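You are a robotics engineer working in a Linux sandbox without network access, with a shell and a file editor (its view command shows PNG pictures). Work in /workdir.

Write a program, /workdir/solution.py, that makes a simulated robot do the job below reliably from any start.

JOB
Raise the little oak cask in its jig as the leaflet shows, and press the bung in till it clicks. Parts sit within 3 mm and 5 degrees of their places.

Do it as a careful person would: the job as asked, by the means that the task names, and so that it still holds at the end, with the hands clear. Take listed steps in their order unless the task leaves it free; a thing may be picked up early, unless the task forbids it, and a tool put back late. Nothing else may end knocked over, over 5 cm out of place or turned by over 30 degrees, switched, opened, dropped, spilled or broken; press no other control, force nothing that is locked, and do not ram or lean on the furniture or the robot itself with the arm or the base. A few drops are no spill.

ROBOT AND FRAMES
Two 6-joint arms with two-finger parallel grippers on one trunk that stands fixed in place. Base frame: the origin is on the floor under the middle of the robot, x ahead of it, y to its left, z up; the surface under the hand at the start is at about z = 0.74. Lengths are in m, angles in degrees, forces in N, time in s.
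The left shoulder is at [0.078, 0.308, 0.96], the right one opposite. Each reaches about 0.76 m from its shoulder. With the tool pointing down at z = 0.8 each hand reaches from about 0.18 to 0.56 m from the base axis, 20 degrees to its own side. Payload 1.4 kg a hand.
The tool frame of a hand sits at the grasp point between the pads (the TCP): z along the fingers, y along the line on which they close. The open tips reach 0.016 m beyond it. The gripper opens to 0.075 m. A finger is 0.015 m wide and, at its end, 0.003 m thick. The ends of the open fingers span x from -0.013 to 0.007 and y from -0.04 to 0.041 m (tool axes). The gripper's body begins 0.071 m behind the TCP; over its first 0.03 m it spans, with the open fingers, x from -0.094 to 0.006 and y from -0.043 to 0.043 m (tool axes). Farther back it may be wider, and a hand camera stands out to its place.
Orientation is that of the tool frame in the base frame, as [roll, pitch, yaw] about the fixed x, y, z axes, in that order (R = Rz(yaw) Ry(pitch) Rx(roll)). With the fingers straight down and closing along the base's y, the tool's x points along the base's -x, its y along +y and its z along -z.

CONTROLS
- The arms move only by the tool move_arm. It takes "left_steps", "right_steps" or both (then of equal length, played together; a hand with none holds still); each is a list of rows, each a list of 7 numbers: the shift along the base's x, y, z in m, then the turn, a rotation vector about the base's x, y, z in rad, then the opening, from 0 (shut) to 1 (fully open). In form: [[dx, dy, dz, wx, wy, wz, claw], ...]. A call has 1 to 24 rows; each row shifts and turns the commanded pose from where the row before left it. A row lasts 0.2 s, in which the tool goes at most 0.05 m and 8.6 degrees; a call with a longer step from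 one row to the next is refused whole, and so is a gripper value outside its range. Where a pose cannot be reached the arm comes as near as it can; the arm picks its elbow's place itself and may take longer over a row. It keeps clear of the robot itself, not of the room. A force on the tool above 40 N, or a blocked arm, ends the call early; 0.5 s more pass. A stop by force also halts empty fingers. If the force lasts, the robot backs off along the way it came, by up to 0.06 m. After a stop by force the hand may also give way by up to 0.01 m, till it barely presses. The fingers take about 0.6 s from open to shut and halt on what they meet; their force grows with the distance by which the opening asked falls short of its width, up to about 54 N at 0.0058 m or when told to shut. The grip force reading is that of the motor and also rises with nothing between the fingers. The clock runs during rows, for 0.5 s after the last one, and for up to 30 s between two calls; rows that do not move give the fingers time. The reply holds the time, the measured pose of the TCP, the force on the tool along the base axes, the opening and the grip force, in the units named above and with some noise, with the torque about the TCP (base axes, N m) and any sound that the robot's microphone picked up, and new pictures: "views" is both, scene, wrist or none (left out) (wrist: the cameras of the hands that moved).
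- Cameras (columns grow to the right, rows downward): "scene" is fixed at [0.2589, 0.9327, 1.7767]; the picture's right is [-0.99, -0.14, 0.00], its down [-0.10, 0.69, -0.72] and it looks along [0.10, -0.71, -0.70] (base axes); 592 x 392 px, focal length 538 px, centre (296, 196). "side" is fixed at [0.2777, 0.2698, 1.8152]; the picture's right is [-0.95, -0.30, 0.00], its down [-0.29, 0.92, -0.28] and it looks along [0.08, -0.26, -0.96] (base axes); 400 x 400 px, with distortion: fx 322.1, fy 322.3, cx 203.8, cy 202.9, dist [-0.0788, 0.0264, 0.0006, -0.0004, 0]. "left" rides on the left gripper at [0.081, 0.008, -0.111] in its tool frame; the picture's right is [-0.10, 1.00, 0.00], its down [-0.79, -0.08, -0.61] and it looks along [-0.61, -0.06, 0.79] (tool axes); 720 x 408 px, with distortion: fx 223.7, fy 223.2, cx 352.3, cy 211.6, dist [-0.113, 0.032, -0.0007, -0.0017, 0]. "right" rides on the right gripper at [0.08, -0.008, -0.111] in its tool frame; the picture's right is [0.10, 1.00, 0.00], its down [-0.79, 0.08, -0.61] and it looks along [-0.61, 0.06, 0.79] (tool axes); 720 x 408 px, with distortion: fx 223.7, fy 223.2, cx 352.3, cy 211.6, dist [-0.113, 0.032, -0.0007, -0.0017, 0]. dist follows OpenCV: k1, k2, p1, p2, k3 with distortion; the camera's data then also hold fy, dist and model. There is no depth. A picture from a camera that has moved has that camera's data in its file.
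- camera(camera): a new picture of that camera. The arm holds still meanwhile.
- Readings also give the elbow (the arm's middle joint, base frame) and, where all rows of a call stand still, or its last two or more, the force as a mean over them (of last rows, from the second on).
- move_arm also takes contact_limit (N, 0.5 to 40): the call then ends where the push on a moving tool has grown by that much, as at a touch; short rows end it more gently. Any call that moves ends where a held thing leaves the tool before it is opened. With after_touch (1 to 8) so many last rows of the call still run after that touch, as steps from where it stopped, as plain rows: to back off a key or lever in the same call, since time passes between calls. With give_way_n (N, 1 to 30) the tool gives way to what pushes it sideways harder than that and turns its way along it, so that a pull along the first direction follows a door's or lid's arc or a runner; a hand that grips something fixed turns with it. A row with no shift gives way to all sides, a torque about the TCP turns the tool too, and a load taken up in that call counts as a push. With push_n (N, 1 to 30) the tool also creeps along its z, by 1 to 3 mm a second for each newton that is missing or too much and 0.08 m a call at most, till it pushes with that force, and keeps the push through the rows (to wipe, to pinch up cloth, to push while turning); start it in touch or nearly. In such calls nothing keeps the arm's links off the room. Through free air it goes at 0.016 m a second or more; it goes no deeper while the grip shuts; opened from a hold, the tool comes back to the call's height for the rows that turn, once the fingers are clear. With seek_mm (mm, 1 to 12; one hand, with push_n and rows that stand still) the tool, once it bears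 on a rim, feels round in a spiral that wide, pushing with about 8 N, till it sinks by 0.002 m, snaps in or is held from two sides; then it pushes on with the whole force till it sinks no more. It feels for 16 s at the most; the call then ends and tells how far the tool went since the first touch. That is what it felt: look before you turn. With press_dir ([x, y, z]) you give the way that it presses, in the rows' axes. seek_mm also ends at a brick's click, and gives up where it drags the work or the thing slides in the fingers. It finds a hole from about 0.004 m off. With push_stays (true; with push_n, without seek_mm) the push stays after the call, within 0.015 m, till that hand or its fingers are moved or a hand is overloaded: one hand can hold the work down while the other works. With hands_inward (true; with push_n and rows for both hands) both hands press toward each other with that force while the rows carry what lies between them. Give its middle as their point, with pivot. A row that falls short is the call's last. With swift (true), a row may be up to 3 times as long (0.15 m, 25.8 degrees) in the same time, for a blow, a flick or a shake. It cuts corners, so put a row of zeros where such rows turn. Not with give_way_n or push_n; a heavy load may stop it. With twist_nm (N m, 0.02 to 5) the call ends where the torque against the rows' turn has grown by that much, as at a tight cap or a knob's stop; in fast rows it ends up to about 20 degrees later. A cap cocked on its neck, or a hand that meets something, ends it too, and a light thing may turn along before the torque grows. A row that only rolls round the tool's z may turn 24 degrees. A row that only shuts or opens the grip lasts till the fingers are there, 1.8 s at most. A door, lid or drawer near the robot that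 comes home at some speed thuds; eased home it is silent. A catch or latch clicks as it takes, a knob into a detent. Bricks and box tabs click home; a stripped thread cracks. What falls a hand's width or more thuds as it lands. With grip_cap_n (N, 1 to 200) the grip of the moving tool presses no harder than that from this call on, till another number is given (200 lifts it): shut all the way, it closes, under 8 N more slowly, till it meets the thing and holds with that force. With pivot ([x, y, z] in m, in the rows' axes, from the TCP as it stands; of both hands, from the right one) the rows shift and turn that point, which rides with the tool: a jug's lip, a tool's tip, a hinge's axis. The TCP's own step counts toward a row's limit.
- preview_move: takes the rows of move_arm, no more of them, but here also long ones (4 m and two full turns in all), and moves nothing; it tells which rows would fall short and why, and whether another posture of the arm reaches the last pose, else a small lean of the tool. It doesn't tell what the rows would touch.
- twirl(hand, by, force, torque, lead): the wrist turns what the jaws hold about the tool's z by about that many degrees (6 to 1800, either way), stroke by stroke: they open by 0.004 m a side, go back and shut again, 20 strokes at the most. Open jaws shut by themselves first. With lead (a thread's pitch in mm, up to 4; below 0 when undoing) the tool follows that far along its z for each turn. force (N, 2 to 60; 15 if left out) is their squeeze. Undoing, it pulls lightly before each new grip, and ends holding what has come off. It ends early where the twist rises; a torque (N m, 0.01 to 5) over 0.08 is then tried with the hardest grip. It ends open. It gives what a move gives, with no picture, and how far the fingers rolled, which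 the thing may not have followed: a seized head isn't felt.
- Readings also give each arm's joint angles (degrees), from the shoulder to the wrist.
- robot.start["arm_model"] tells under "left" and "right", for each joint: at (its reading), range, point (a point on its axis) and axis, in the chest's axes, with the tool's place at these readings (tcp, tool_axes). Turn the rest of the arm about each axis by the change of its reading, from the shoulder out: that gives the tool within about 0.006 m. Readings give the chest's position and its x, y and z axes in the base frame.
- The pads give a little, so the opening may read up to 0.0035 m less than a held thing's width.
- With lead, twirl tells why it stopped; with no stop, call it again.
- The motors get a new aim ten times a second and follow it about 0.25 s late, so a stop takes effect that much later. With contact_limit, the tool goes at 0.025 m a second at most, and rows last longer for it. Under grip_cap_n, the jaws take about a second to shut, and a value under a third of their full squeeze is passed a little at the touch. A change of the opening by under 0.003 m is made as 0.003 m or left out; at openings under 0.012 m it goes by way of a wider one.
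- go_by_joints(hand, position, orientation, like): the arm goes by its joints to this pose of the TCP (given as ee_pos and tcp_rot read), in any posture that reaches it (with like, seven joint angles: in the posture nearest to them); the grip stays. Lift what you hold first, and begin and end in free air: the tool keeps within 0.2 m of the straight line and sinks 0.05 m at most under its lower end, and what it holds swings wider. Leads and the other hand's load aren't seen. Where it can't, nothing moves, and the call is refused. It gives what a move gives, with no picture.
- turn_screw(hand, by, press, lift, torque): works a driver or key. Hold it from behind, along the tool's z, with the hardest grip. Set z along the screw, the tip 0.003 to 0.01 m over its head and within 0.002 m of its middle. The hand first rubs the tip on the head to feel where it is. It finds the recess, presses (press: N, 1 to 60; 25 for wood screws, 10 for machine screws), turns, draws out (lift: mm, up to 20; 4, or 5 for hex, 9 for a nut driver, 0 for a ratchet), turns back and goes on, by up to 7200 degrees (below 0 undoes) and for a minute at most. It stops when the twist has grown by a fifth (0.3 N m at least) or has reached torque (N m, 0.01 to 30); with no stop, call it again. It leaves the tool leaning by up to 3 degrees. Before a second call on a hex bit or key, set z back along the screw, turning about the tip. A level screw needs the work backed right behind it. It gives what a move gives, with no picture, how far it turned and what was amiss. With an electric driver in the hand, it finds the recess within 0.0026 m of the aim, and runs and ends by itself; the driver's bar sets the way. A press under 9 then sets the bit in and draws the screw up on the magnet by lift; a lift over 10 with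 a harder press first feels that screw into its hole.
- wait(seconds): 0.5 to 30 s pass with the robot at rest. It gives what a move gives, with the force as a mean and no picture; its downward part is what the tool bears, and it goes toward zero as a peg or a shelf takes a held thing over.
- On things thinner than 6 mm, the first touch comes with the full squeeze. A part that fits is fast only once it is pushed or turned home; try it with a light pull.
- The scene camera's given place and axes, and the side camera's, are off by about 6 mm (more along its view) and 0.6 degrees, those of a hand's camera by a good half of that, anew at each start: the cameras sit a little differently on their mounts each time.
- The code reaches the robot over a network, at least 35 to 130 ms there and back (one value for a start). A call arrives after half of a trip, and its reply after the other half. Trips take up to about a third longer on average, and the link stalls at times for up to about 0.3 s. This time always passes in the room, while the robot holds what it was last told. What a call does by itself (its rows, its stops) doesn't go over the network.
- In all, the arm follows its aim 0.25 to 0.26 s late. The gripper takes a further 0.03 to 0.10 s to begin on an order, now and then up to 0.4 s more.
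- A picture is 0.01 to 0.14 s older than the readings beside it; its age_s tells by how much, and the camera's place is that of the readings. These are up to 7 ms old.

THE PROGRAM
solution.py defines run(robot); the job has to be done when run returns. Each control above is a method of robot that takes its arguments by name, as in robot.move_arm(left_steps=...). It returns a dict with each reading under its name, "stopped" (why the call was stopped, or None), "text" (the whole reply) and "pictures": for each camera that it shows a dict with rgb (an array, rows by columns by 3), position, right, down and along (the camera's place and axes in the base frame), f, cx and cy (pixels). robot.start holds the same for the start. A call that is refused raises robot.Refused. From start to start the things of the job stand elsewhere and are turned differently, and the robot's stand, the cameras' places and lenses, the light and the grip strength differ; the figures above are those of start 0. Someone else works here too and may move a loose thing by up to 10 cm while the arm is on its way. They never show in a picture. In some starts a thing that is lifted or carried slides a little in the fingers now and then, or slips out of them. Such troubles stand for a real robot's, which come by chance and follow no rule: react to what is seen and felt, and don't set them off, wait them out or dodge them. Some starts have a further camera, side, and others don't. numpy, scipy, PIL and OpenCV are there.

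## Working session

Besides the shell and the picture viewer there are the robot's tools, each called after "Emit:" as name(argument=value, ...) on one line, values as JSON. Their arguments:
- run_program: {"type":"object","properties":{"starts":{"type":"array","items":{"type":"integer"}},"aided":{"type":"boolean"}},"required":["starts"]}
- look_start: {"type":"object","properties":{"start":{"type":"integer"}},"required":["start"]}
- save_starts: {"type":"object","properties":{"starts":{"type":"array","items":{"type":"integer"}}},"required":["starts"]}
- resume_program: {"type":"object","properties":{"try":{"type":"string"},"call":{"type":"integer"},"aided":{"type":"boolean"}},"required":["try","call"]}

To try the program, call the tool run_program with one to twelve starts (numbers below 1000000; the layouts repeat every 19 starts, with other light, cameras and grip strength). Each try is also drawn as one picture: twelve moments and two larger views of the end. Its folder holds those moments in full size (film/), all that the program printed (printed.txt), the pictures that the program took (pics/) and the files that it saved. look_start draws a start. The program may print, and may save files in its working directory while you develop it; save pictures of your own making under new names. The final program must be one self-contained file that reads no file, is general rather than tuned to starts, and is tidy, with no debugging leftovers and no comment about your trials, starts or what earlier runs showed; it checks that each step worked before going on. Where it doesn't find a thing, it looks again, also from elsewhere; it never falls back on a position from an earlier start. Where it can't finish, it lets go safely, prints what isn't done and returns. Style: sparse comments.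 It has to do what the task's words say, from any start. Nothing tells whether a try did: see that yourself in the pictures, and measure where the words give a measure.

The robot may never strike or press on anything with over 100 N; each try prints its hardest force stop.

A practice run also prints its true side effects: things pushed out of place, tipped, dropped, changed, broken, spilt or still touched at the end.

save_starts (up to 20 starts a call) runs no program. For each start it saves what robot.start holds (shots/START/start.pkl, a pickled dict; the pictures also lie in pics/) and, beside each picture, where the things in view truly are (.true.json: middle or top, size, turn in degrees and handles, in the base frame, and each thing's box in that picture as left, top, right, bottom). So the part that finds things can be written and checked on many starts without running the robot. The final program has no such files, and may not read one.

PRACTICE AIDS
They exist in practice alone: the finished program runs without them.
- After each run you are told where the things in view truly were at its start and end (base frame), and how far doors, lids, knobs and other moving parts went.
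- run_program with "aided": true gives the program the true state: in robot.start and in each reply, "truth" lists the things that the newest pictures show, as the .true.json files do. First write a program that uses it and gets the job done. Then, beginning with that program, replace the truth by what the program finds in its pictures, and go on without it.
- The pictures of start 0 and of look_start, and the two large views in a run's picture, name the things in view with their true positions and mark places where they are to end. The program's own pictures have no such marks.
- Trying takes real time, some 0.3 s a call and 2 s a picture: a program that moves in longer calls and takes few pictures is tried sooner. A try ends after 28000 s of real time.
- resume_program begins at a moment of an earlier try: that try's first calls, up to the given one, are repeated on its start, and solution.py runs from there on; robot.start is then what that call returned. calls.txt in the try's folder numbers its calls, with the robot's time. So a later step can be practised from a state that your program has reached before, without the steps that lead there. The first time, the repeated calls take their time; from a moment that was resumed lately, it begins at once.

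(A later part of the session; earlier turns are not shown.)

View /workdir/v/a.png

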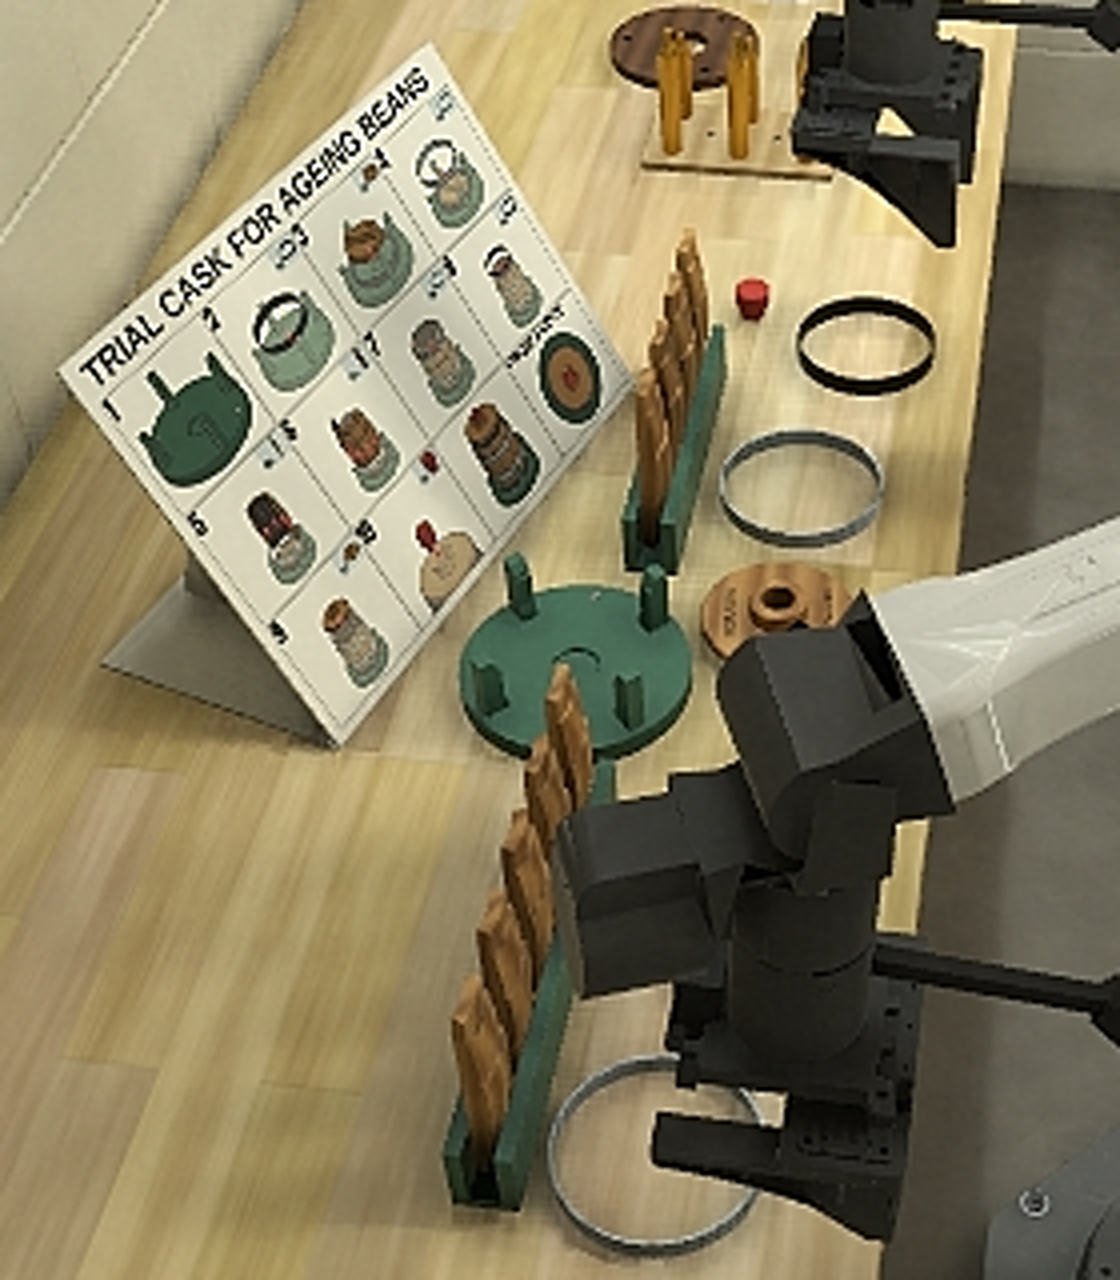

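View /workdir/v/scenes0.png

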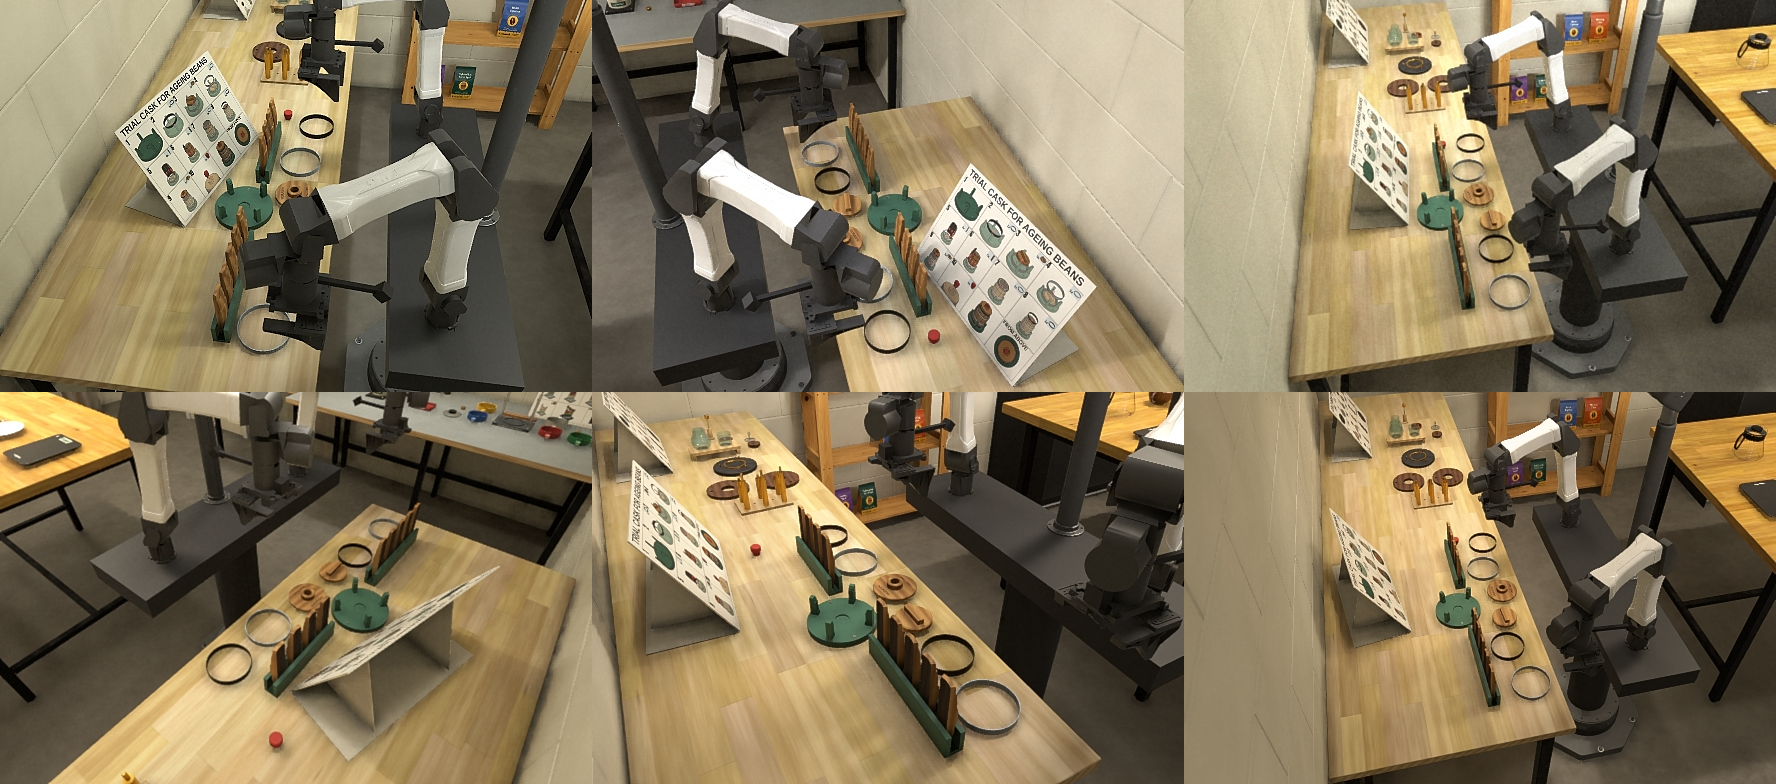

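View /workdir/v/scenes6.png

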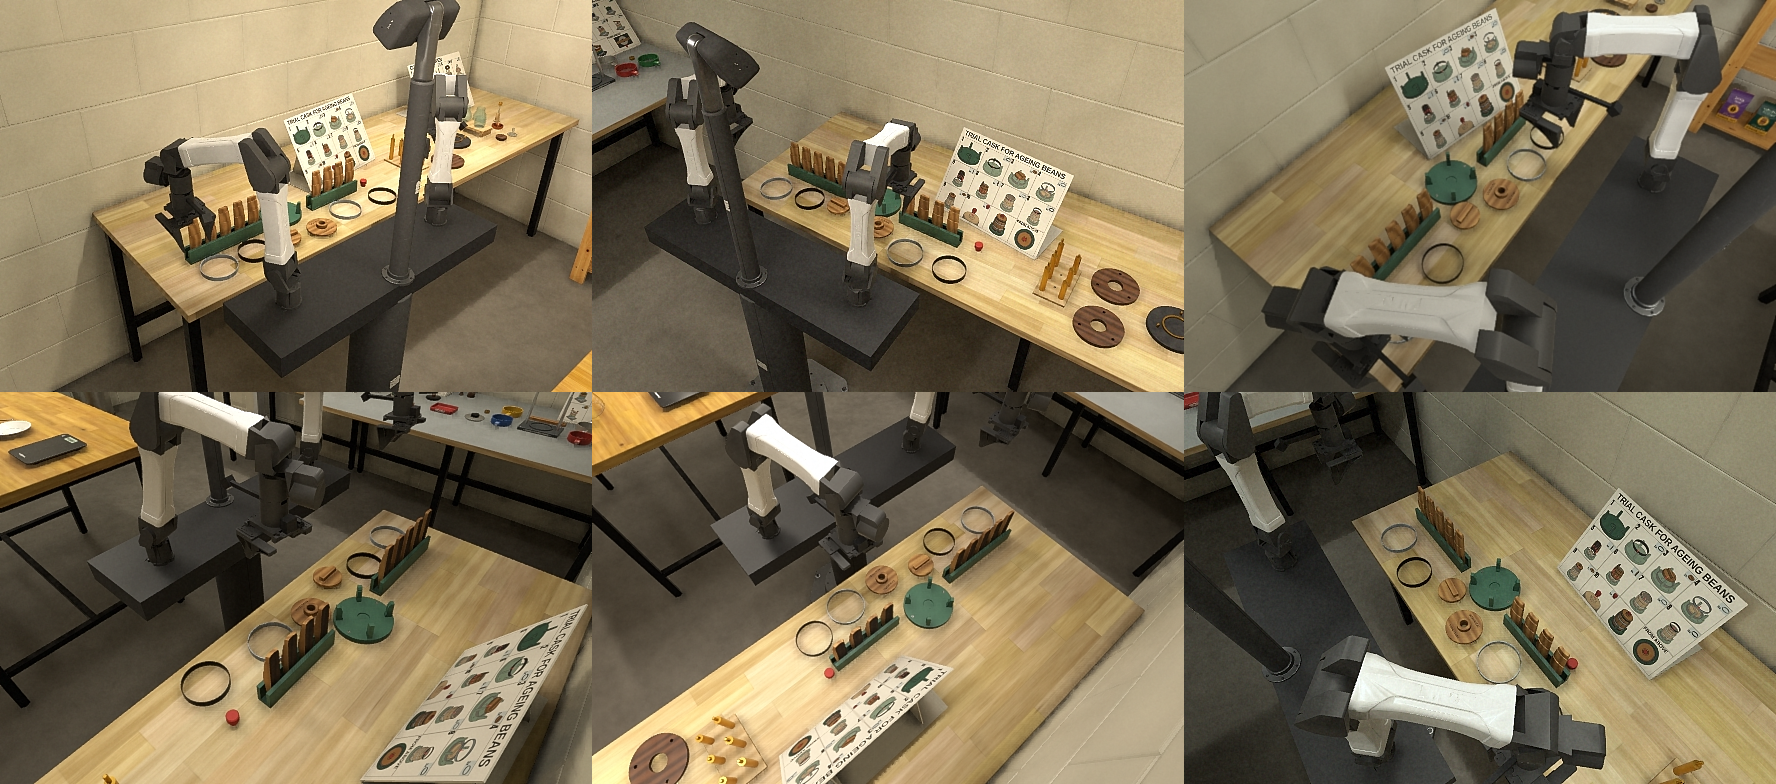

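View /workdir/v/scenes12.png

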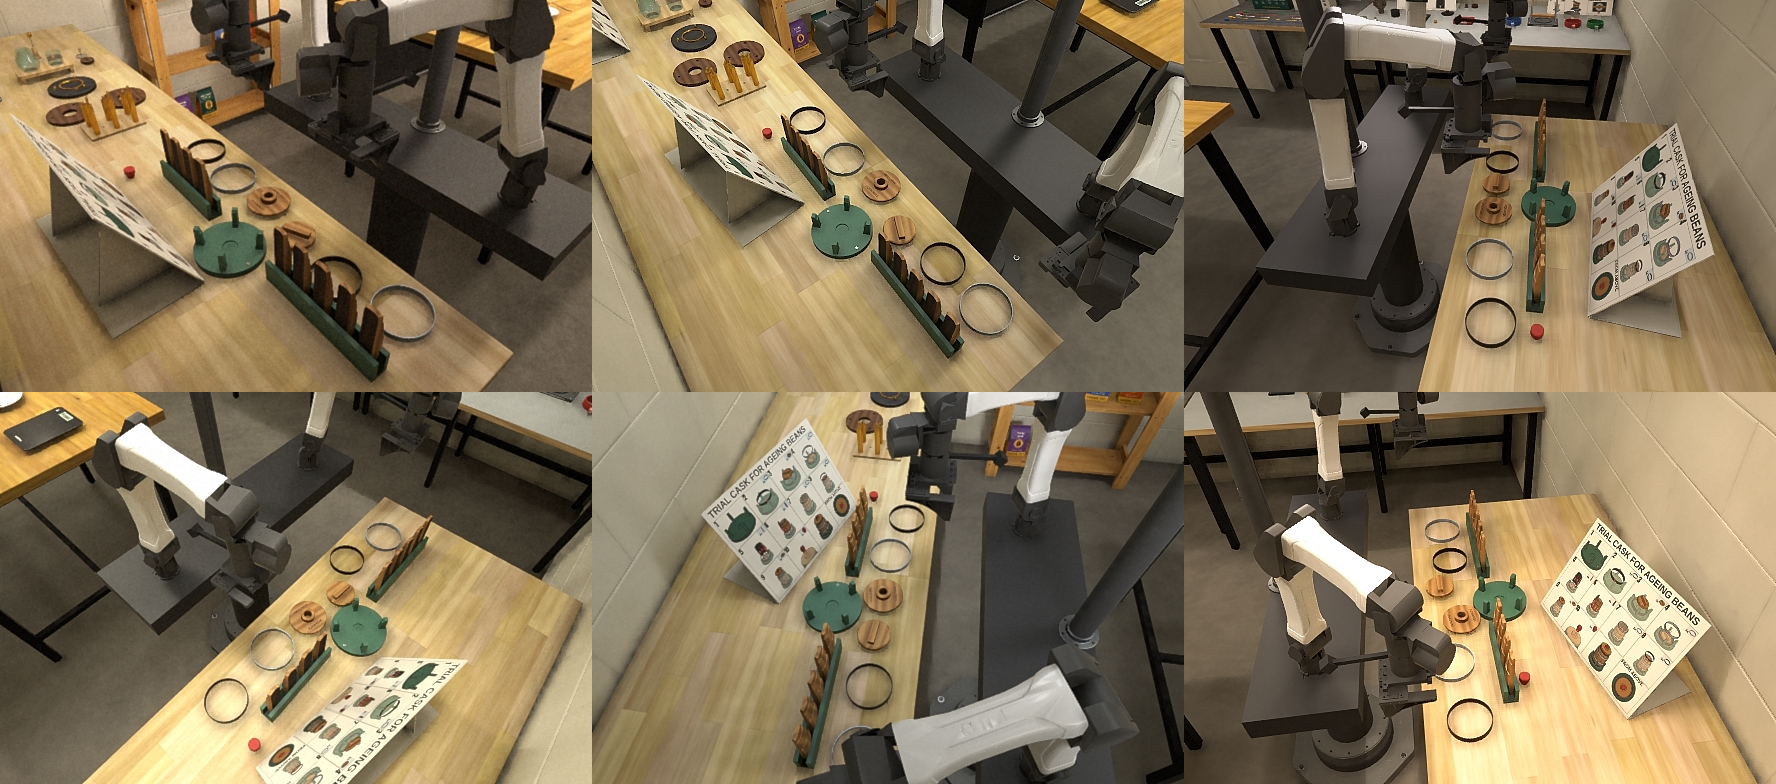

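```bash
cd /workdir; cat > lib.py <<'E'
import numpy as np, cv2, pickle, json
from scipy.spatial.transform import Rotation as Rot
def load(i): return pickle.load(open(f'/workdir/shots/{i}/start.pkl','rb'))
def truth(i): return json.load(open(f'/workdir/shots/{i}/pics/000_scene.true.json'))['things']
def K(p): return np.array([[p['f'],0,p['cx']],[0,p.get('fy',p['f']),p['cy']],[0,0,1.]])
def D(p): return np.array(p.get('dist',[0,0,0,0,0]),float)
def RC(p): return np.array([p['right'],p['down'],p['along']],float).T
def ray(p,uv):
    uv=np.array(uv,float).reshape(-1,1,2)
    n=cv2.undistortPointsIter(uv,K(p),D(p),None,None,(3,50,1e-9)).reshape(-1,2)
    return np.c_[n,np.ones(len(n))]@RC(p).T
def onz(p,uv,z):
    r=ray(p,uv); o=np.array(p['position'])
    return o+r*((z-o[2])/r[:,2])[:,None]
def proj(p,X):
    X=(np.array(X,float).reshape(-1,3)-p['position'])@RC(p)
    return cv2.projectPoints(X,np.zeros(3),np.zeros(3),K(p),D(p))[0].reshape(-1,2)
def tri(ps,uvs):
    A=np.zeros((3,3));b=np.zeros(3)
    for p,uv in zip(ps,uvs):
        r=ray(p,uv)[0]; r/=np.linalg.norm(r); M=np.eye(3)-np.outer(r,r); A+=M;b+=M@p['position']
    return np.linalg.solve(A,b)
def pic(path):
    p=json.load(open(path.replace('.png','.json'))); p['rgb']=cv2.imread(path)[...,::-1].copy(); return p
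E
python3 -c "
from lib import *
s=load(0);a=s['pictures']['scene'];b=s['pictures']['side']
for u,v in [((115,133),(63,153)),((208,50),(149,38)),((184,226),(128,185)),((258,137),(193,88))]:
    print(tri([a,b],[u,v]))
print(onz(a,[(244,206)],0.755), onz(b,[(163,182)],0.755))
"

```

```text
[0.77356105 0.0362555  1.03203664]
[ 0.69506861 -0.42749868  0.99344504]
[ 0.68587162 -0.02071292  0.68297032]
[ 0.59933655 -0.5622206   0.58708904]
[[ 0.53717002 -0.05329133  0.755     ]] [[ 0.5293439  -0.05009055  0.755     ]]
```

Emit:
look_start(start=16)

```text
time_s: 0.0
left_ee_pos: [0.2862, 0.4226, 0.9773]
left_tcp_rot: [179.8, -1.1, -179.6]
left_ft_force: [0.2, -0.3, 0.4]
left_wrist_torque: [0.01, 0.0, -0.02]
left_width: 0.075
left_grip_force: 0.1
left_joint angles: [-24.1, 6.2, 0.0, 98.9, 75.8, 90.6, -23.7]
left_elbow: [0.104, 0.3199, 1.2219]
right_ee_pos: [0.2782, -0.1846, 1.0314]
right_tcp_rot: [179.4, 0.0, -179.9]
right_ft_force: [-0.5, 0.1, -1.4]
right_wrist_torque: [-0.02, 0.03, 0.03]
right_width: 0.075
right_grip_force: 0.1
right_joint angles: [23.5, 3.9, 0.0, 88.8, 87.1, 89.5, 23.4]
right_elbow: [0.0951, -0.285, 1.2229]
chest position: [-0.0, 0.0, 0.9599]
chest axes: [[1.0, -0.0004, 0.0], [0.0004, 1.0, 0.0], [0.0, 0.0, 1.0]]
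pictures: runs/002_start16/pics/000_scene.png, runs/002_start16/pics/000_right.png, runs/002_start16/pics/000_left.png, runs/002_start16/pics/000_side.png
```

View /workdir/runs/002_start16/pics/000_scene.png

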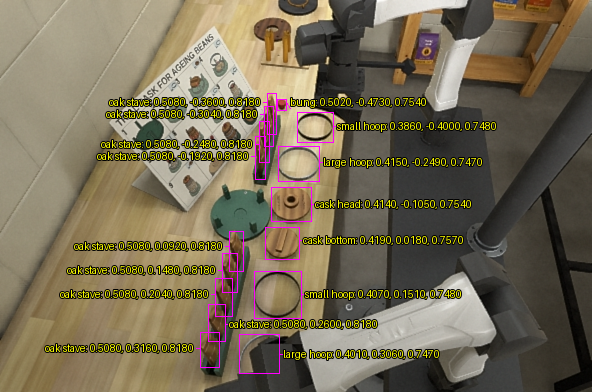

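```bash
cd /workdir; cat >> lib.py <<'E'
class Kin:
    def __init__(s,m,chest=np.array([0,0,0.96])):
        s.i=[0,1,3,4,5,6]
        s.at=np.array(m['at'])[s.i]; s.p=np.array(m['point'])[s.i]+chest; s.a=np.array(m['axis'])[s.i]
        s.a/=np.linalg.norm(s.a,axis=1)[:,None]
        s.rng=np.array(m['range'])[s.i]; s.tcp=np.array(m['tcp'])+chest; s.R=Rot.from_matrix(np.array(m['tool_axes']).T).as_matrix()
    def fk(s,q,full=False):
        R=np.eye(3);t=np.zeros(3);P=[];A=[]
        for k in range(6):
            P.append(R@s.p[k]+t);A.append(R@s.a[k])
            r=Rot.from_rotvec(s.a[k]*np.radians(q[k]-s.at[k])).as_matrix()
            t=t+R@(s.p[k]-r@s.p[k]);R=R@r
        if full: return R@s.tcp+t,R@s.R,np.array(P),np.array(A)
        return R@s.tcp+t,R@s.R
    def ik(s,p,R,q=None):
        q=np.array(s.at if q is None else q,float)
        for it in range(100):
            x,Q,P,A=s.fk(q,True)
            e=np.r_[p-x,0.3*Rot.from_matrix(R@Q.T).as_rotvec()]
            if np.linalg.norm(e)<1e-5: break
            J=np.vstack([np.cross(A,x-P).T,0.3*A.T])
            dq=np.degrees(J.T@np.linalg.solve(J@J.T+1e-4*np.eye(6),e))
            q=np.clip(q+dq*min(1,20/np.abs(dq).max()),s.rng[:,0],s.rng[:,1])
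        return q,np.linalg.norm(e)
R0=np.diag([-1.,1,-1])
def Rz(d): return Rot.from_euler('z',d,degrees=True).as_matrix()
def Ry(d): return Rot.from_euler('y',d,degrees=True).as_matrix()
def Rx(d): return Rot.from_euler('x',d,degrees=True).as_matrix()
E
python3 -c "
from lib import *
np.set_printoptions(precision=3,suppress=True)
s=load(16);a=s['pictures']['scene'];b=s['pictures']['side']
print(onz(a,[(188,211),(258,128)],0.745), onz(a,[(240,214)],0.755))
for h in ['left','right']:
  k=Kin(s['arm_model'][h])
  for z in [0.76,0.8,0.9,0.95,1.0,1.05,1.08]:
    for yaw in [-90,0,90]:
      q,e=k.ik(np.array([0.53,-0.05,z]),Rz(yaw)@R0); print(h,z,yaw,q,round(e,4))
"

```

```text
[[ 0.68  -0.037  0.745]
 [ 0.556 -0.36   0.745]] [[ 0.539 -0.041  0.755]]
left 0.76 -90 [ 40.007  77.638  30.582  67.924  90.027 -50.539] 0.0667
left 0.76 0 [34.229 80.039 25.843 71.285 89.987 34.528] 0.0779
left 0.76 90 [ 33.063  81.723  22.     75.465  90.033 118.   ] 0.039
left 0.8 -90 [ 40.006  75.9    26.314  75.065  90.049 -50.382] 0.0739
left 0.8 0 [34.224 78.088 22.    77.111 89.967 34.523] 0.083
left 0.8 90 [ 33.066  73.664  29.834  74.945  90.026 118.   ] 0.04
left 0.9 -90 [ 40.023  68.369  22.     78.841  90.103 -50.434] 0.0859
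left 0.9 0 [34.167 73.168 12.127 88.    89.829 34.847] 0.0974
left 0.9 90 [ 33.211  67.004  22.     80.376  90.52  118.   ] 0.0744
left 0.95 -90 [ 40.09   68.557  11.899  88.     90.281 -50.84 ] 0.1015
left 0.95 0 [34.191 71.028  7.674 88.    89.877 34.648] 0.1066
left 0.95 90 [ 33.232  68.992   8.043  88.     90.577 118.   ] 0.0786
left 1.0 -90 [ 40.063  66.2     7.848  88.     90.218 -50.609] 0.1197
left 1.0 0 [34.183 68.681  3.005 88.    89.86  34.673] 0.1267
left 1.0 90 [ 33.351  66.729   2.     88.     90.972 118.   ] 0.1122
left 1.05 -90 [ 40.066  63.753   3.634  88.     90.228 -50.625] 0.145
left 1.05 0 [34.163 64.775  2.    88.    89.826 34.748] 0.1506
left 1.05 90 [ 33.334  48.597  30.617  79.439  90.881 118.   ] 0.1268
left 1.08 -90 [ 40.074  61.919   2.     88.     90.255 -50.689] 0.1613
left 1.08 0 [34.149 62.289  2.    88.    89.811 34.79 ] 0.1653
left 1.08 90 [ 33.435  48.259  25.277  79.646  91.247 118.   ] 0.1544
right 0.76 -90 [ 23.666  69.14   46.908  63.95   89.995 113.667] 0.0
right 0.76 0 [25.924 91.437  2.    85.312 89.99  26.026] 0.0339
right 0.76 90 [ 32.03   91.373   2.     85.9    90.007 -58.082] 0.0187
right 0.8 -90 [ 23.666  66.521  42.893  70.584  89.995 113.667] 0.0
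right 0.8 0 [25.911 72.805 31.326 73.363 89.969 26.119] 0.035
right 0.8 90 [ 32.034  87.095   2.     88.     90.017 -58.099] 0.0203
right 0.9 -90 [ 23.663  71.984   9.459  88.     89.981 113.702] 0.0107
right 0.9 0 [25.911 67.12  22.    79.833 89.958 26.076] 0.0714
right 0.9 90 [ 32.05   66.631  22.     80.703  90.057 -58.184] 0.0721
right 0.95 -90 [ 23.644  54.917  32.499  88.     89.882 114.049] 0.0822
right 0.95 0 [25.901 71.81   2.    88.    89.935 26.12 ] 0.0876
right 0.95 90 [ 32.065  61.402  22.     80.715  90.095 -58.26 ] 0.0998
right 1.0 -90 [ 23.642  54.261  22.     83.075  89.891 113.91 ] 0.145
right 1.0 0 [25.878 63.489  9.719 88.    89.88  26.21 ] 0.1027
right 1.0 90 [ 32.111  62.326  10.732  88.     90.217 -58.488] 0.095
right 1.05 -90 [ 23.625  58.989   2.     88.     89.819 114.046] 0.1437
right 1.05 0 [25.865 59.358  8.78  88.    89.847 26.248] 0.1303
right 1.05 90 [ 32.124  58.552   8.78   88.     90.256 -58.516] 0.1262
right 1.08 -90 [ 23.589  52.664  10.9    88.     89.673 114.284] 0.1337
right 1.08 0 [25.853 56.739  8.78  88.    89.817 26.287] 0.1462
right 1.08 90 [ 32.145  55.879   8.78   88.     90.31  -58.593] 0.1421
```

```bash
cd /workdir; cat > base.py <<'E'
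import numpy as np, cv2, pickle, time
from scipy.spatial.transform import Rotation as Rot
R0=np.diag([-1.,1,-1])
def Rz(d): return Rot.from_euler('z',d,degrees=True).as_matrix()
def Ry(d): return Rot.from_euler('y',d,degrees=True).as_matrix()
def Rx(d): return Rot.from_euler('x',d,degrees=True).as_matrix()
np.set_printoptions(precision=4,suppress=True,linewidth=200)
class H:
    def __init__(s,robot,h):
        s.r=robot;s.h=h;s.last=robot.start
        s.p,s.R=s.pose();s.g=1.0
    def pose(s):
        return np.array(s.last[s.h+'_ee_pos']),Rot.from_euler('xyz',s.last[s.h+'_tcp_rot'],degrees=True).as_matrix()
    def go(s,p=None,R=None,g=None,step=0.03,rstep=6,hold=0,**kw):
        p=s.p if p is None else np.array(p,float);R=s.R if R is None else R
        if g is not None: s.g=g
        d=p-s.p;w=Rot.from_matrix(R@s.R.T).as_rotvec()
        n=int(max(1,np.ceil(np.linalg.norm(d)/step),np.ceil(np.degrees(np.linalg.norm(w))/rstep)))
        rows=[[*(d/n),*(w/n),s.g]]*n+[[0]*6+[s.g]]*hold
        while rows:
            k={s.h+'_steps':[[float(x) for x in r] for r in rows[:24]]};rows=rows[24:]
            k.update(kw)
            if rows: k.pop('views',None)
            s.last=s.r.move_arm(**k)
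            if s.last['stopped']: print('STOP',s.last['stopped']);break
        s.p=p;s.R=R
        a,B=s.pose()
        print(s.h,'t',s.last['time_s'],'cmd',p,'err',(a-p)*1000,np.degrees(Rot.from_matrix(B@R.T).as_rotvec()).round(2),'F',s.last[s.h+'_ft_force'],'w',s.last[s.h+'_width'],s.last[s.h+'_joint angles'])
        return s.last
E
cat base.py > solution.py; cat >> solution.py <<'E'
def run(robot):
    r=H(robot,'right')
    a=np.array([0.68,-0.037,0.745]);b=np.array([0.556,-0.36,0.745])
    u=(b-a)/np.linalg.norm(b-a);back=np.array([-u[1],u[0],0])
    yaw=np.degrees(np.arctan2(back[1],back[0]))
    up=back*0.5+np.array([0,0,.866]);n=-back*.866+np.array([0,0,.5])
    R=Rz(yaw)@Ry(-50)@R0
    r.go([0.4,-0.2,1.08],Rz(yaw)@Ry(-30)@R0,g=1)
    x=r.go(a+u*.17+up*.27+n*.16,R,views='wrist')
    print(x['text'])
    for h,d in [(0.31,0.07),(0.25,0.07),(0.2,0.09)]:
        for w in [0.08,0.17,0.26]:
            r.go(a+u*w+up*h+n*d,R if h>0.22 else Rz(yaw)@Ry(-35)@R0,views='wrist')
    r.go([0.45,-0.2,1.03],Rz(0)@Ry(-30)@R0)
    r.go([0.55,-0.05,0.95],Rz(20)@Ry(-25)@R0,views='wrist')
    r.go([0.55,-0.05,0.88],Rz(20)@Ry(-25)@R0,views='wrist')
    r.go([0.50,-0.05,0.85],Rz(20)@Ry(-25)@R0,views='wrist')
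    r.go([0.50,-0.05,0.98],Rz(20)@Ry(-25)@R0)
E
```

```text
(no output)
```

Emit:
run_program(starts=[16], aided=true)

```text
start 16: the program ran to its end; ended at 25 s after 16 calls; force stops 0; side effects: none; picture: runs/003_start16/film.png
truly, at the start (base frame, m): small hoop middle [0.407, 0.151, 0.748], turned -81.0 degrees; large hoop middle [0.415, -0.249, 0.747], turned -87.0 degrees; large hoop middle [0.401, 0.306, 0.747], turned -82.0 degrees; small hoop middle [0.386, -0.4, 0.748], turned -110.0 degrees; cask bottom middle [0.419, 0.018, 0.757], turned -95.0 degrees; oak stave middle [0.508, 0.092, 0.818], turned -90.0 degrees; oak stave middle [0.508, 0.148, 0.818], turned -90.0 degrees; oak stave middle [0.508, 0.204, 0.818], turned -90.0 degrees; oak stave middle [0.508, 0.26, 0.818], turned -90.0 degrees; oak stave middle [0.508, 0.316, 0.818], turned -90.0 degrees; oak stave middle [0.508, -0.192, 0.818], turned -90.0 degrees; oak stave middle [0.508, -0.248, 0.818], turned -90.0 degrees; oak stave middle [0.508, -0.304, 0.818], turned -90.0 degrees; oak stave middle [0.508, -0.36, 0.818], turned -90.0 degrees; cask head middle [0.414, -0.105, 0.754], turned -78.0 degrees; bung middle [0.502, -0.473, 0.754], turned -112.0 degrees
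truly, at the end (base frame, m): small hoop middle [0.407, 0.151, 0.748], turned -81.0 degrees; large hoop middle [0.415, -0.249, 0.747], turned -87.0 degrees; large hoop middle [0.401, 0.306, 0.747], turned -82.0 degrees; small hoop middle [0.386, -0.4, 0.748], turned -110.0 degrees; cask bottom middle [0.419, 0.018, 0.757], turned -95.0 degrees; oak stave middle [0.508, 0.092, 0.818], turned -90.0 degrees; oak stave middle [0.508, 0.148, 0.818], turned -90.0 degrees; oak stave middle [0.508, 0.204, 0.818], turned -90.0 degrees; oak stave middle [0.508, 0.26, 0.818], turned -90.0 degrees; oak stave middle [0.508, 0.316, 0.818], turned -90.0 degrees; oak stave middle [0.508, -0.192, 0.818], turned -90.0 degrees; oak stave middle [0.508, -0.248, 0.818], turned -90.0 degrees; oak stave middle [0.508, -0.304, 0.818], turned -90.0 degrees; oak stave middle [0.508, -0.36, 0.818], turned -90.0 degrees; cask head middle [0.414, -0.105, 0.754], turned -78.0 degrees; bung middle [0.502, -0.473, 0.754], turned -112.0 degrees
.3, 27.8]
right_elbow: [0.2568, -0.238, 1.147]
right joints allow a turn about the tool's z of: [90.0, -30.0]
chest position: [-0.0, 0.0, 0.9599]
chest axes: [[1.0, 0.0, -0.0001], [0.0, 1.0, 0.0], [0.0001, 0.0, 1.0]]
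right t 5.3 cmd [ 0.7394 -0.1455  1.0485] err [-111.6384  -38.8889   19.84  ] [ 1.39 -1.97  0.28] F [-2.3, -0.5, -1.6] w 0.075 [17.4, 52.8, 0.0, 17.6, 64.5, 117.7, 27.3]
right t 6.5 cmd [ 0.7072 -0.2295  1.0485] err [-116.2826  -45.9677    1.64  ] [-0.53  1.71 -1.59] F [3.6, 0.4, 2.8] w 0.075 [8.2, 29.8, 0.0, 60.8, 45.5, 113.3, 20.8]
right t 7.9 cmd [ 0.6749 -0.3136  1.0485] err [-112.5268  -44.3465    0.74  ] [-0.04  1.52 -1.28] F [4.5, 0.2, 2.8] w 0.075 [-2.8, 20.3, 0.0, 75.5, 37.5, 104.9, 12.8]
right t 9.9 cmd [ 0.7114 -0.1348  0.9965] err [-115.3313  -46.1408   13.7   ] [ 0.53 -0.41  1.37] F [-5.6, -2.0, -3.2] w 0.075 [18.9, 33.3, 0.0, 65.2, 38.1, 118.3, 27.4]
right t 11.1 cmd [ 0.6792 -0.2188  0.9965] err [-115.0755  -44.9196    5.    ] [-0.51  1.38 -1.54] F [4.0, 1.1, 2.2] w 0.075 [10.3, 22.1, 0.0, 83.3, 30.9, 114.7, 22.3]
right t 12.4 cmd [ 0.6469 -0.3028  0.9965] err [-115.6197  -43.5984    1.3   ] [-0.13  1.45 -1.66] F [3.2, 0.5, 1.0] w 0.075 [-1.2, 12.9, 0.0, 96.7, 23.9, 106.4, 14.1]
right t 14.4 cmd [ 0.6719 -0.1196  0.9632] err [-108.1227  -40.0082   16.6   ] [ 0.83 -2.14  1.41] F [-4.1, -1.5, -1.8] w 0.075 [19.7, 37.7, 0.0, 58.3, 53.2, 111.2, 33.8]
right t 15.6 cmd [ 0.6397 -0.2036  0.9632] err [-113.9669  -44.587     2.9   ] [-0.87  1.41 -1.3 ] F [3.2, 0.4, 2.6] w 0.075 [10.5, 25.6, 0.0, 79.3, 46.2, 108.6, 27.5]
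right t 17.0 cmd [ 0.6074 -0.2876  0.9632] err [-114.2111  -44.5658    1.5   ] [-0.45  1.57 -1.28] F [4.6, -0.2, 0.4] w 0.075 [-1.3, 16.0, 0.0, 93.1, 39.2, 102.2, 17.1]
right t 19.0 cmd [ 0.45 -0.2   1.03] err [-104.9  -45.4   13.4] [-0.02 -2.2  -0.8 ] F [1.8, 0.3, 2.3] w 0.075 [13.3, -14.2, 0.0, 105.4, 57.3, 97.4, 12.0]
right t 21.0 cmd [ 0.55 -0.05  0.95] err [-117.5  -51.7    8.2] [-0.73  0.7  -1.41] F [-1.8, -2.5, -1.8] w 0.075 [28.9, 20.6, 0.0, 85.7, 49.9, 94.6, 9.2]
right t 22.3 cmd [ 0.55 -0.05  0.88] err [-114.9  -48.8   15.7] [-0.7   0.6  -0.81] F [-0.7, 0.3, 0.9] w 0.075 [29.0, 23.6, 0.0, 95.9, 36.7, 94.5, 8.8]
right t 23.3 cmd [ 0.5  -0.05  0.85] err [-121.6  -48.6    0.3] [-1.62  3.02  0.8 ] F [2.2, 0.8, 0.7] w 0.075 [33.2, 19.5, 0.0, 112.3, 27.1, 94.9, 11.3]
right t 24.9 cmd [ 0.5  -0.05  0.98] err [-107.1  -39.3   -1.7] [ 0.55 -0.44  0.27] F [1.0, 0.0, -1.0] w 0.075 [33.2, 12.8, 0.0, 91.6, 50.4, 95.3, 11.9]
```

```bash
cd /workdir; ls -R runs/003_start16 | head -60; head -40 runs/003_start16/printed.txt; cat runs/003_start16/calls.txt | cut -c1-300 | head
```

```text
runs/003_start16:
calls.txt
film
film.png
pics
printed.txt
solution.py

runs/003_start16/film:
00_0s.png
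01_0s.png
02_5s.png
03_5s.png
04_11s.png
05_11s.png
06_17s.png
07_17s.png
08_22s.png
09_22s.png
10_25s.png
11_25s.png

runs/003_start16/pics:
000_left.json
000_left.png
000_right.json
000_right.png
000_scene.json
000_scene.png
000_side.json
000_side.png
002_right.json
002_right.png
003_right.json
003_right.png
005_right.json
005_right.png
006_right.json
006_right.png
007_right.json
007_right.png
008_right.json
008_right.png
010_right.json
010_right.png
011_right.json
011_right.png
012_right.json
012_right.png
013_right.json
013_right.png
016_right.json
016_right.png
017_right.json
017_right.png
019_right.json
019_right.png
right t 2.2 cmd [ 0.4  -0.2   1.08] err [-7.3  3.  -2.7] [-0.02  1.71  1.16] F [-3.4, -1.7, -2.4] w 0.075 [21.9, 7.8, 0.0, 74.6, 75.9, 108.9, 37.9]
right t 4.4 cmd [ 0.6157 -0.1944  1.0588] err [-3.9488  6.7308  2.58  ] [1.21 0.6  0.27] F [-4.4, -1.7, -2.0] w 0.075 [17.4, 45.0, 0.0, 32.5, 60.1, 117.3, 27.8]
time_s: 4.4
left_ee_pos: [0.2861, 0.4225, 0.9773]
left_tcp_rot: [179.8, -1.1, -179.7]
left_ft_force: [0.5, -0.3, 0.0]
left_wrist_torque: [0.0, 0.0, 0.0]
left_width: 0.075
left_grip_force: 0.0
left_joint angles: [-24.1, 6.2, 0.0, 98.9, 75.8, 90.7, -23.7]
left_elbow: [0.104, 0.3199, 1.2219]
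right_ee_pos: [0.6118, -0.1877, 1.0614]
right_tcp_rot: [178.6, 49.0, 158.2]
right_ft_force: [-4.4, -1.7, -2.0]
right_wrist_torque: [0.06, 0.06, 0.0]
right_width: 0.075
right_grip_force: 0.1
right_joint angles: [17.4, 45.0, 0.0, 32.5, 60.1, 117.3, 27.8]
right_elbow: [0.2568, -0.238, 1.147]
right joints allow a turn about the tool's z of: [90.0, -30.0]
chest position: [-0.0, 0.0, 0.9599]
chest axes: [[1.0, 0.0, -0.0001], [0.0, 1.0, 0.0], [0.0001, 0.0, 1.0]]
right t 5.3 cmd [ 0.7394 -0.1455  1.0485] err [-111.6384  -38.8889   19.84  ] [ 1.39 -1.97  0.28] F [-2.3, -0.5, -1.6] w 0.075 [17.4, 52.8, 0.0, 17.6, 64.5, 117.7, 27.3]
right t 6.5 cmd [ 0.7072 -0.2295  1.0485] err [-116.2826  -45.9677    1.64  ] [-0.53  1.71 -1.59] F [3.6, 0.4, 2.8] w 0.075 [8.2, 29.8, 0.0, 60.8, 45.5, 113.3, 20.8]
right t 7.9 cmd [ 0.6749 -0.3136  1.0485] err [-112.5268  -44.3465    0.74  ] [-0.04  1.52 -1.28] F [4.5, 0.2, 2.8] w 0.075 [-2.8, 20.3, 0.0, 75.5, 37.5, 104.9, 12.8]
right t 9.9 cmd [ 0.7114 -0.1348  0.9965] err [-115.3313  -46.1408   13.7   ] [ 0.53 -0.41  1.37] F [-5.6, -2.0, -3.2] w 0.075 [18.9, 33.3, 0.0, 65.2, 38.1, 118.3, 27.4]
right t 11.1 cmd [ 0.6792 -0.2188  0.9965] err [-115.0755  -44.9196    5.    ] [-0.51  1.38 -1.54] F [4.0, 1.1, 2.2] w 0.075 [10.3, 22.1, 0.0, 83.3, 30.9, 114.7, 22.3]
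right t 12.4 cmd [ 0.6469 -0.3028  0.9965] err [-115.6197  -43.5984    1.3   ] [-0.13  1.45 -1.66] F [3.2, 0.5, 1.0] w 0.075 [-1.2, 12.9, 0.0, 96.7, 23.9, 106.4, 14.1]
right t 14.4 cmd [ 0.6719 -0.1196  0.9632] err [-108.1227  -40.0082   16.6   ] [ 0.83 -2.14  1.41] F [-4.1, -1.5, -1.8] w 0.075 [19.7, 37.7, 0.0, 58.3, 53.2, 111.2, 33.8]
right t 15.6 cmd [ 0.6397 -0.2036  0.9632] err [-113.9669  -44.587     2.9   ] [-0.87  1.41 -1.3 ] F [3.2, 0.4, 2.6] w 0.075 [10.5, 25.6, 0.0, 79.3, 46.2, 108.6, 27.5]
right t 17.0 cmd [ 0.6074 -0.2876  0.9632] err [-114.2111  -44.5658    1.5   ] [-0.45  1.57 -1.28] F [4.6, -0.2, 0.4] w 0.075 [-1.3, 16.0, 0.0, 93.1, 39.2, 102.2, 17.1]
right t 19.0 cmd [ 0.45 -0.2   1.03] err [-104.9  -45.4   13.4] [-0.02 -2.2  -0.8 ] F [1.8, 0.3, 2.3] w 0.075 [13.3, -14.2, 0.0, 105.4, 57.3, 97.4, 12.0]
right t 21.0 cmd [ 0.55 -0.05  0.95] err [-117.5  -51.7    8.2] [-0.73  0.7  -1.41] F [-1.8, -2.5, -1.8] w 0.075 [28.9, 20.6, 0.0, 85.7, 49.9, 94.6, 9.2]
right t 22.3 cmd [ 0.55 -0.05  0.88] err [-114.9  -48.8   15.7] [-0.7   0.6  -0.81] F [-0.7, 0.3, 0.9] w 0.075 [29.0, 23.6, 0.0, 95.9, 36.7, 94.5, 8.8]
right t 23.3 cmd [ 0.5  -0.05  0.85] err [-121.6  -48.6    0.3] [-1.62  3.02  0.8 ] F [2.2, 0.8, 0.7] w 0.075 [33.2, 19.5, 0.0, 112.3, 27.1, 94.9, 11.3]
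right t 24.9 cmd [ 0.5  -0.05  0.98] err [-107.1  -39.3   -1.7] [ 0.55 -0.44  0.27] F [1.0, 0.0, -1.0] w 0.075 [33.2, 12.8, 0.0, 91.6, 50.4, 95.3, 11.9]
1 2.2 s move_arm
2 4.4 s move_arm
3 5.3 s move_arm
4 6.5 s move_arm
5 7.9 s move_arm
6 9.9 s move_arm
7 11.1 s move_arm
8 12.4 s move_arm
9 14.4 s move_arm
10 15.6 s move_arm
```

```bash
cd /workdir; cat > mont.py <<'E'
import sys,cv2,numpy as np
# mont.py out cols scale [crop x0,y0,x1,y1] files...
out,cols,sc=sys.argv[1],int(sys.argv[2]),float(sys.argv[3]);fs=sys.argv[4:];crop=None
rot=False
if fs[0]=='rot': rot=True;fs=fs[1:]
if ',' in fs[0]: crop=list(map(int,fs[0].split(',')));fs=fs[1:]
ims=[]
for f in fs:
    im=cv2.imread(f)
    if crop: im=im[crop[1]:crop[3],crop[0]:crop[2]]
    if rot: im=im[::-1,::-1]
    im=cv2.resize(im,None,fx=sc,fy=sc,interpolation=cv2.INTER_CUBIC if sc>1 else cv2.INTER_AREA)
    cv2.putText(im,f.split('/')[-1][:-4],(3,14),0,0.5,(0,255,255),1)
    ims.append(im)
h=max(i.shape[0] for i in ims);w=max(i.shape[1] for i in ims)
ims=[cv2.copyMakeBorder(i,0,h-i.shape[0],0,w-i.shape[1],0) for i in ims]
while len(ims)%cols: ims.append(ims[0]*0)
cv2.imwrite(out,np.vstack([np.hstack(ims[k:k+cols]) for k in range(0,len(ims),cols)]))
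E
P=runs/003_start16/pics; python3 mont.py v/a.png 2 1 rot $P/002_right.png $P/005_right.png $P/008_right.png $P/012_right.png $P/016_right.png $P/017_right.png
```

```text
(no output)
```

View /workdir/v/a.png

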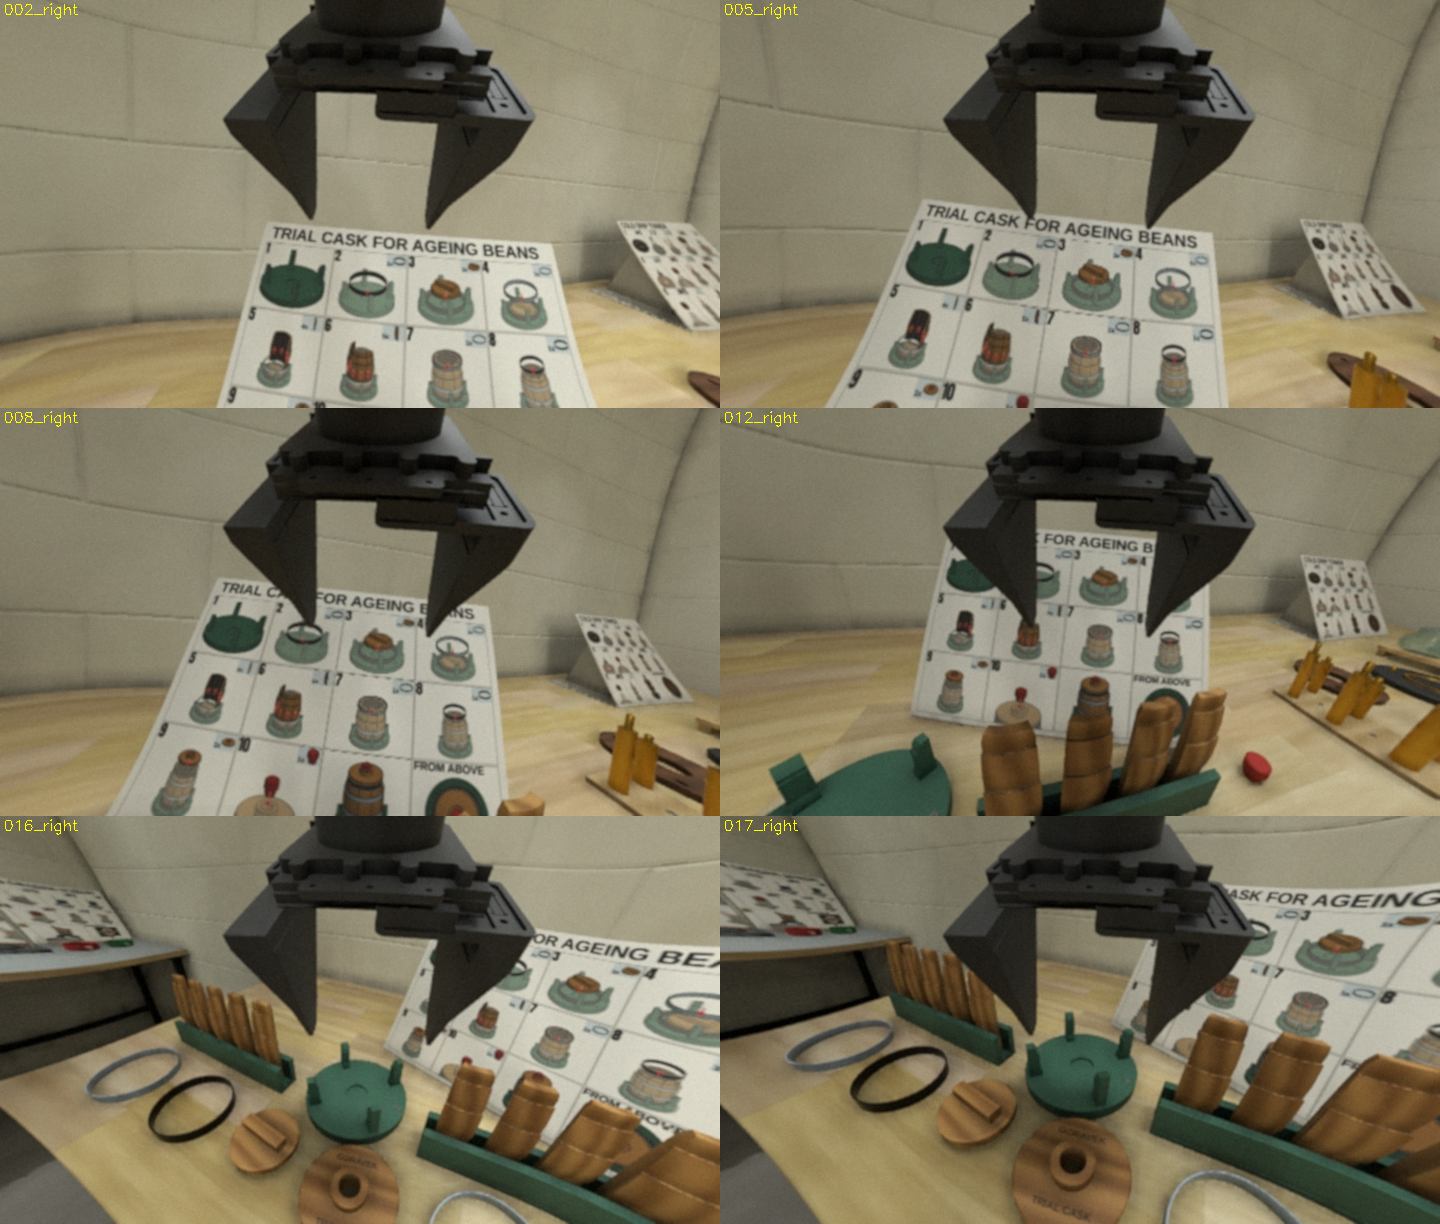

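```bash
cd /workdir; python3 -c "
from lib import *
for i in range(19):
    s=load(i);o=[]
    for c in ['right','left','scene','side']:
        g=cv2.cvtColor(s['pictures'][c]['rgb'],cv2.COLOR_RGB2GRAY).astype(float)
        a=np.hypot(cv2.Sobel(g,-1,1,0),cv2.Sobel(g,-1,0,1)); g2=cv2.GaussianBlur(g,(0,0),1.5); b=np.hypot(cv2.Sobel(g2,-1,1,0),cv2.Sobel(g2,-1,0,1))
        o.append((c,round(np.percentile(a,99.5)/np.percentile(b,99.5),2),round(np.median(np.abs(cv2.Laplacian(g,-1))),1),int(g.mean())))
    print(i,str(o).replace('np.float64',''))
"
python3 mont.py v/a.png 3 0.8 rot $(for i in 0 1 2 3 4 5 6 7 8 9 10 11; do echo shots/$i/pics/000_right.png; done)
```

```text
0 [('right', (1.84), (5.0), 121), ('left', (1.75), (3.0), 87), ('scene', (2.6), (5.0), 115), ('side', (1.96), (5.0), 107)]
1 [('right', (1.61), (3.0), 111), ('left', (1.43), (5.0), 106), ('scene', (2.3), (5.0), 130), ('side', (1.92), (6.0), 126)]
2 [('right', (1.44), (2.0), 126), ('left', (1.85), (5.0), 107), ('scene', (2.11), (6.0), 132), ('side', (2.03), (4.0), 134)]
3 [('right', (1.72), (3.0), 111), ('left', (1.71), (2.0), 83), ('scene', (2.03), (4.0), 106), ('side', (1.89), (4.0), 115)]
4 [('right', (1.55), (3.0), 121), ('left', (1.59), (4.0), 89), ('scene', (2.19), (4.0), 113), ('side', (2.23), (3.0), 134)]
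5 [('right', (1.79), (3.0), 111), ('left', (1.89), (3.0), 90), ('scene', (2.34), (3.0), 110), ('side', (1.85), (4.0), 101)]
6 [('right', (1.6), (6.0), 112), ('left', (1.61), (3.0), 103), ('scene', (2.51), (5.0), 130), ('side', (2.21), (5.0), 127)]
7 [('right', (1.79), (3.0), 116), ('left', (1.79), (2.0), 96), ('scene', (2.59), (7.0), 120), ('side', (1.84), (4.0), 122)]
8 [('right', (1.82), (5.0), 105), ('left', (1.84), (2.0), 93), ('scene', (1.98), (3.0), 101), ('side', (2.2), (5.0), 100)]
9 [('right', (1.55), (5.0), 110), ('left', (1.76), (4.0), 107), ('scene', (2.36), (5.0), 97), ('side', (2.12), (6.0), 100)]
10 [('right', (1.68), (3.0), 116), ('left', (1.57), (2.0), 89), ('scene', (2.35), (4.0), 118), ('side', (1.89), (4.0), 119)]
11 [('right', (1.83), (4.0), 115), ('left', (1.69), (3.0), 81), ('scene', (2.65), (7.0), 102), ('side', (2.03), (3.0), 108)]
12 [('right', (1.5), (2.0), 106), ('left', (1.6), (3.0), 106), ('scene', (1.95), (6.0), 102), ('side', (2.03), (7.0), 108)]
13 [('right', (1.55), (3.0), 122), ('left', (1.68), (2.0), 96), ('scene', (2.55), (5.0), 114), ('side', (2.36), (3.0), 117)]
14 [('right', (1.62), (2.0), 99), ('left', (1.69), (3.0), 86), ('scene', (2.55), (3.0), 96), ('side', (2.27), (3.0), 106)]
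15 [('right', (1.74), (3.0), 115), ('left', (1.66), (2.0), 101), ('scene', (2.23), (5.0), 120), ('side', (2.03), (4.0), 103)]
16 [('right', (1.5), (4.0), 113), ('left', (1.82), (4.0), 101), ('scene', (2.08), (4.0), 112), ('side', (1.76), (3.0), 109)]
17 [('right', (1.68), (3.0), 135), ('left', (1.56), (4.0), 128), ('scene', (2.49), (4.0), 135), ('side', (2.03), (4.0), 126)]
18 [('right', (1.7), (3.0), 97), ('left', (1.66), (3.0), 92), ('scene', (2.54), (4.0), 119), ('side', (2.06), (4.0), 90)]
```

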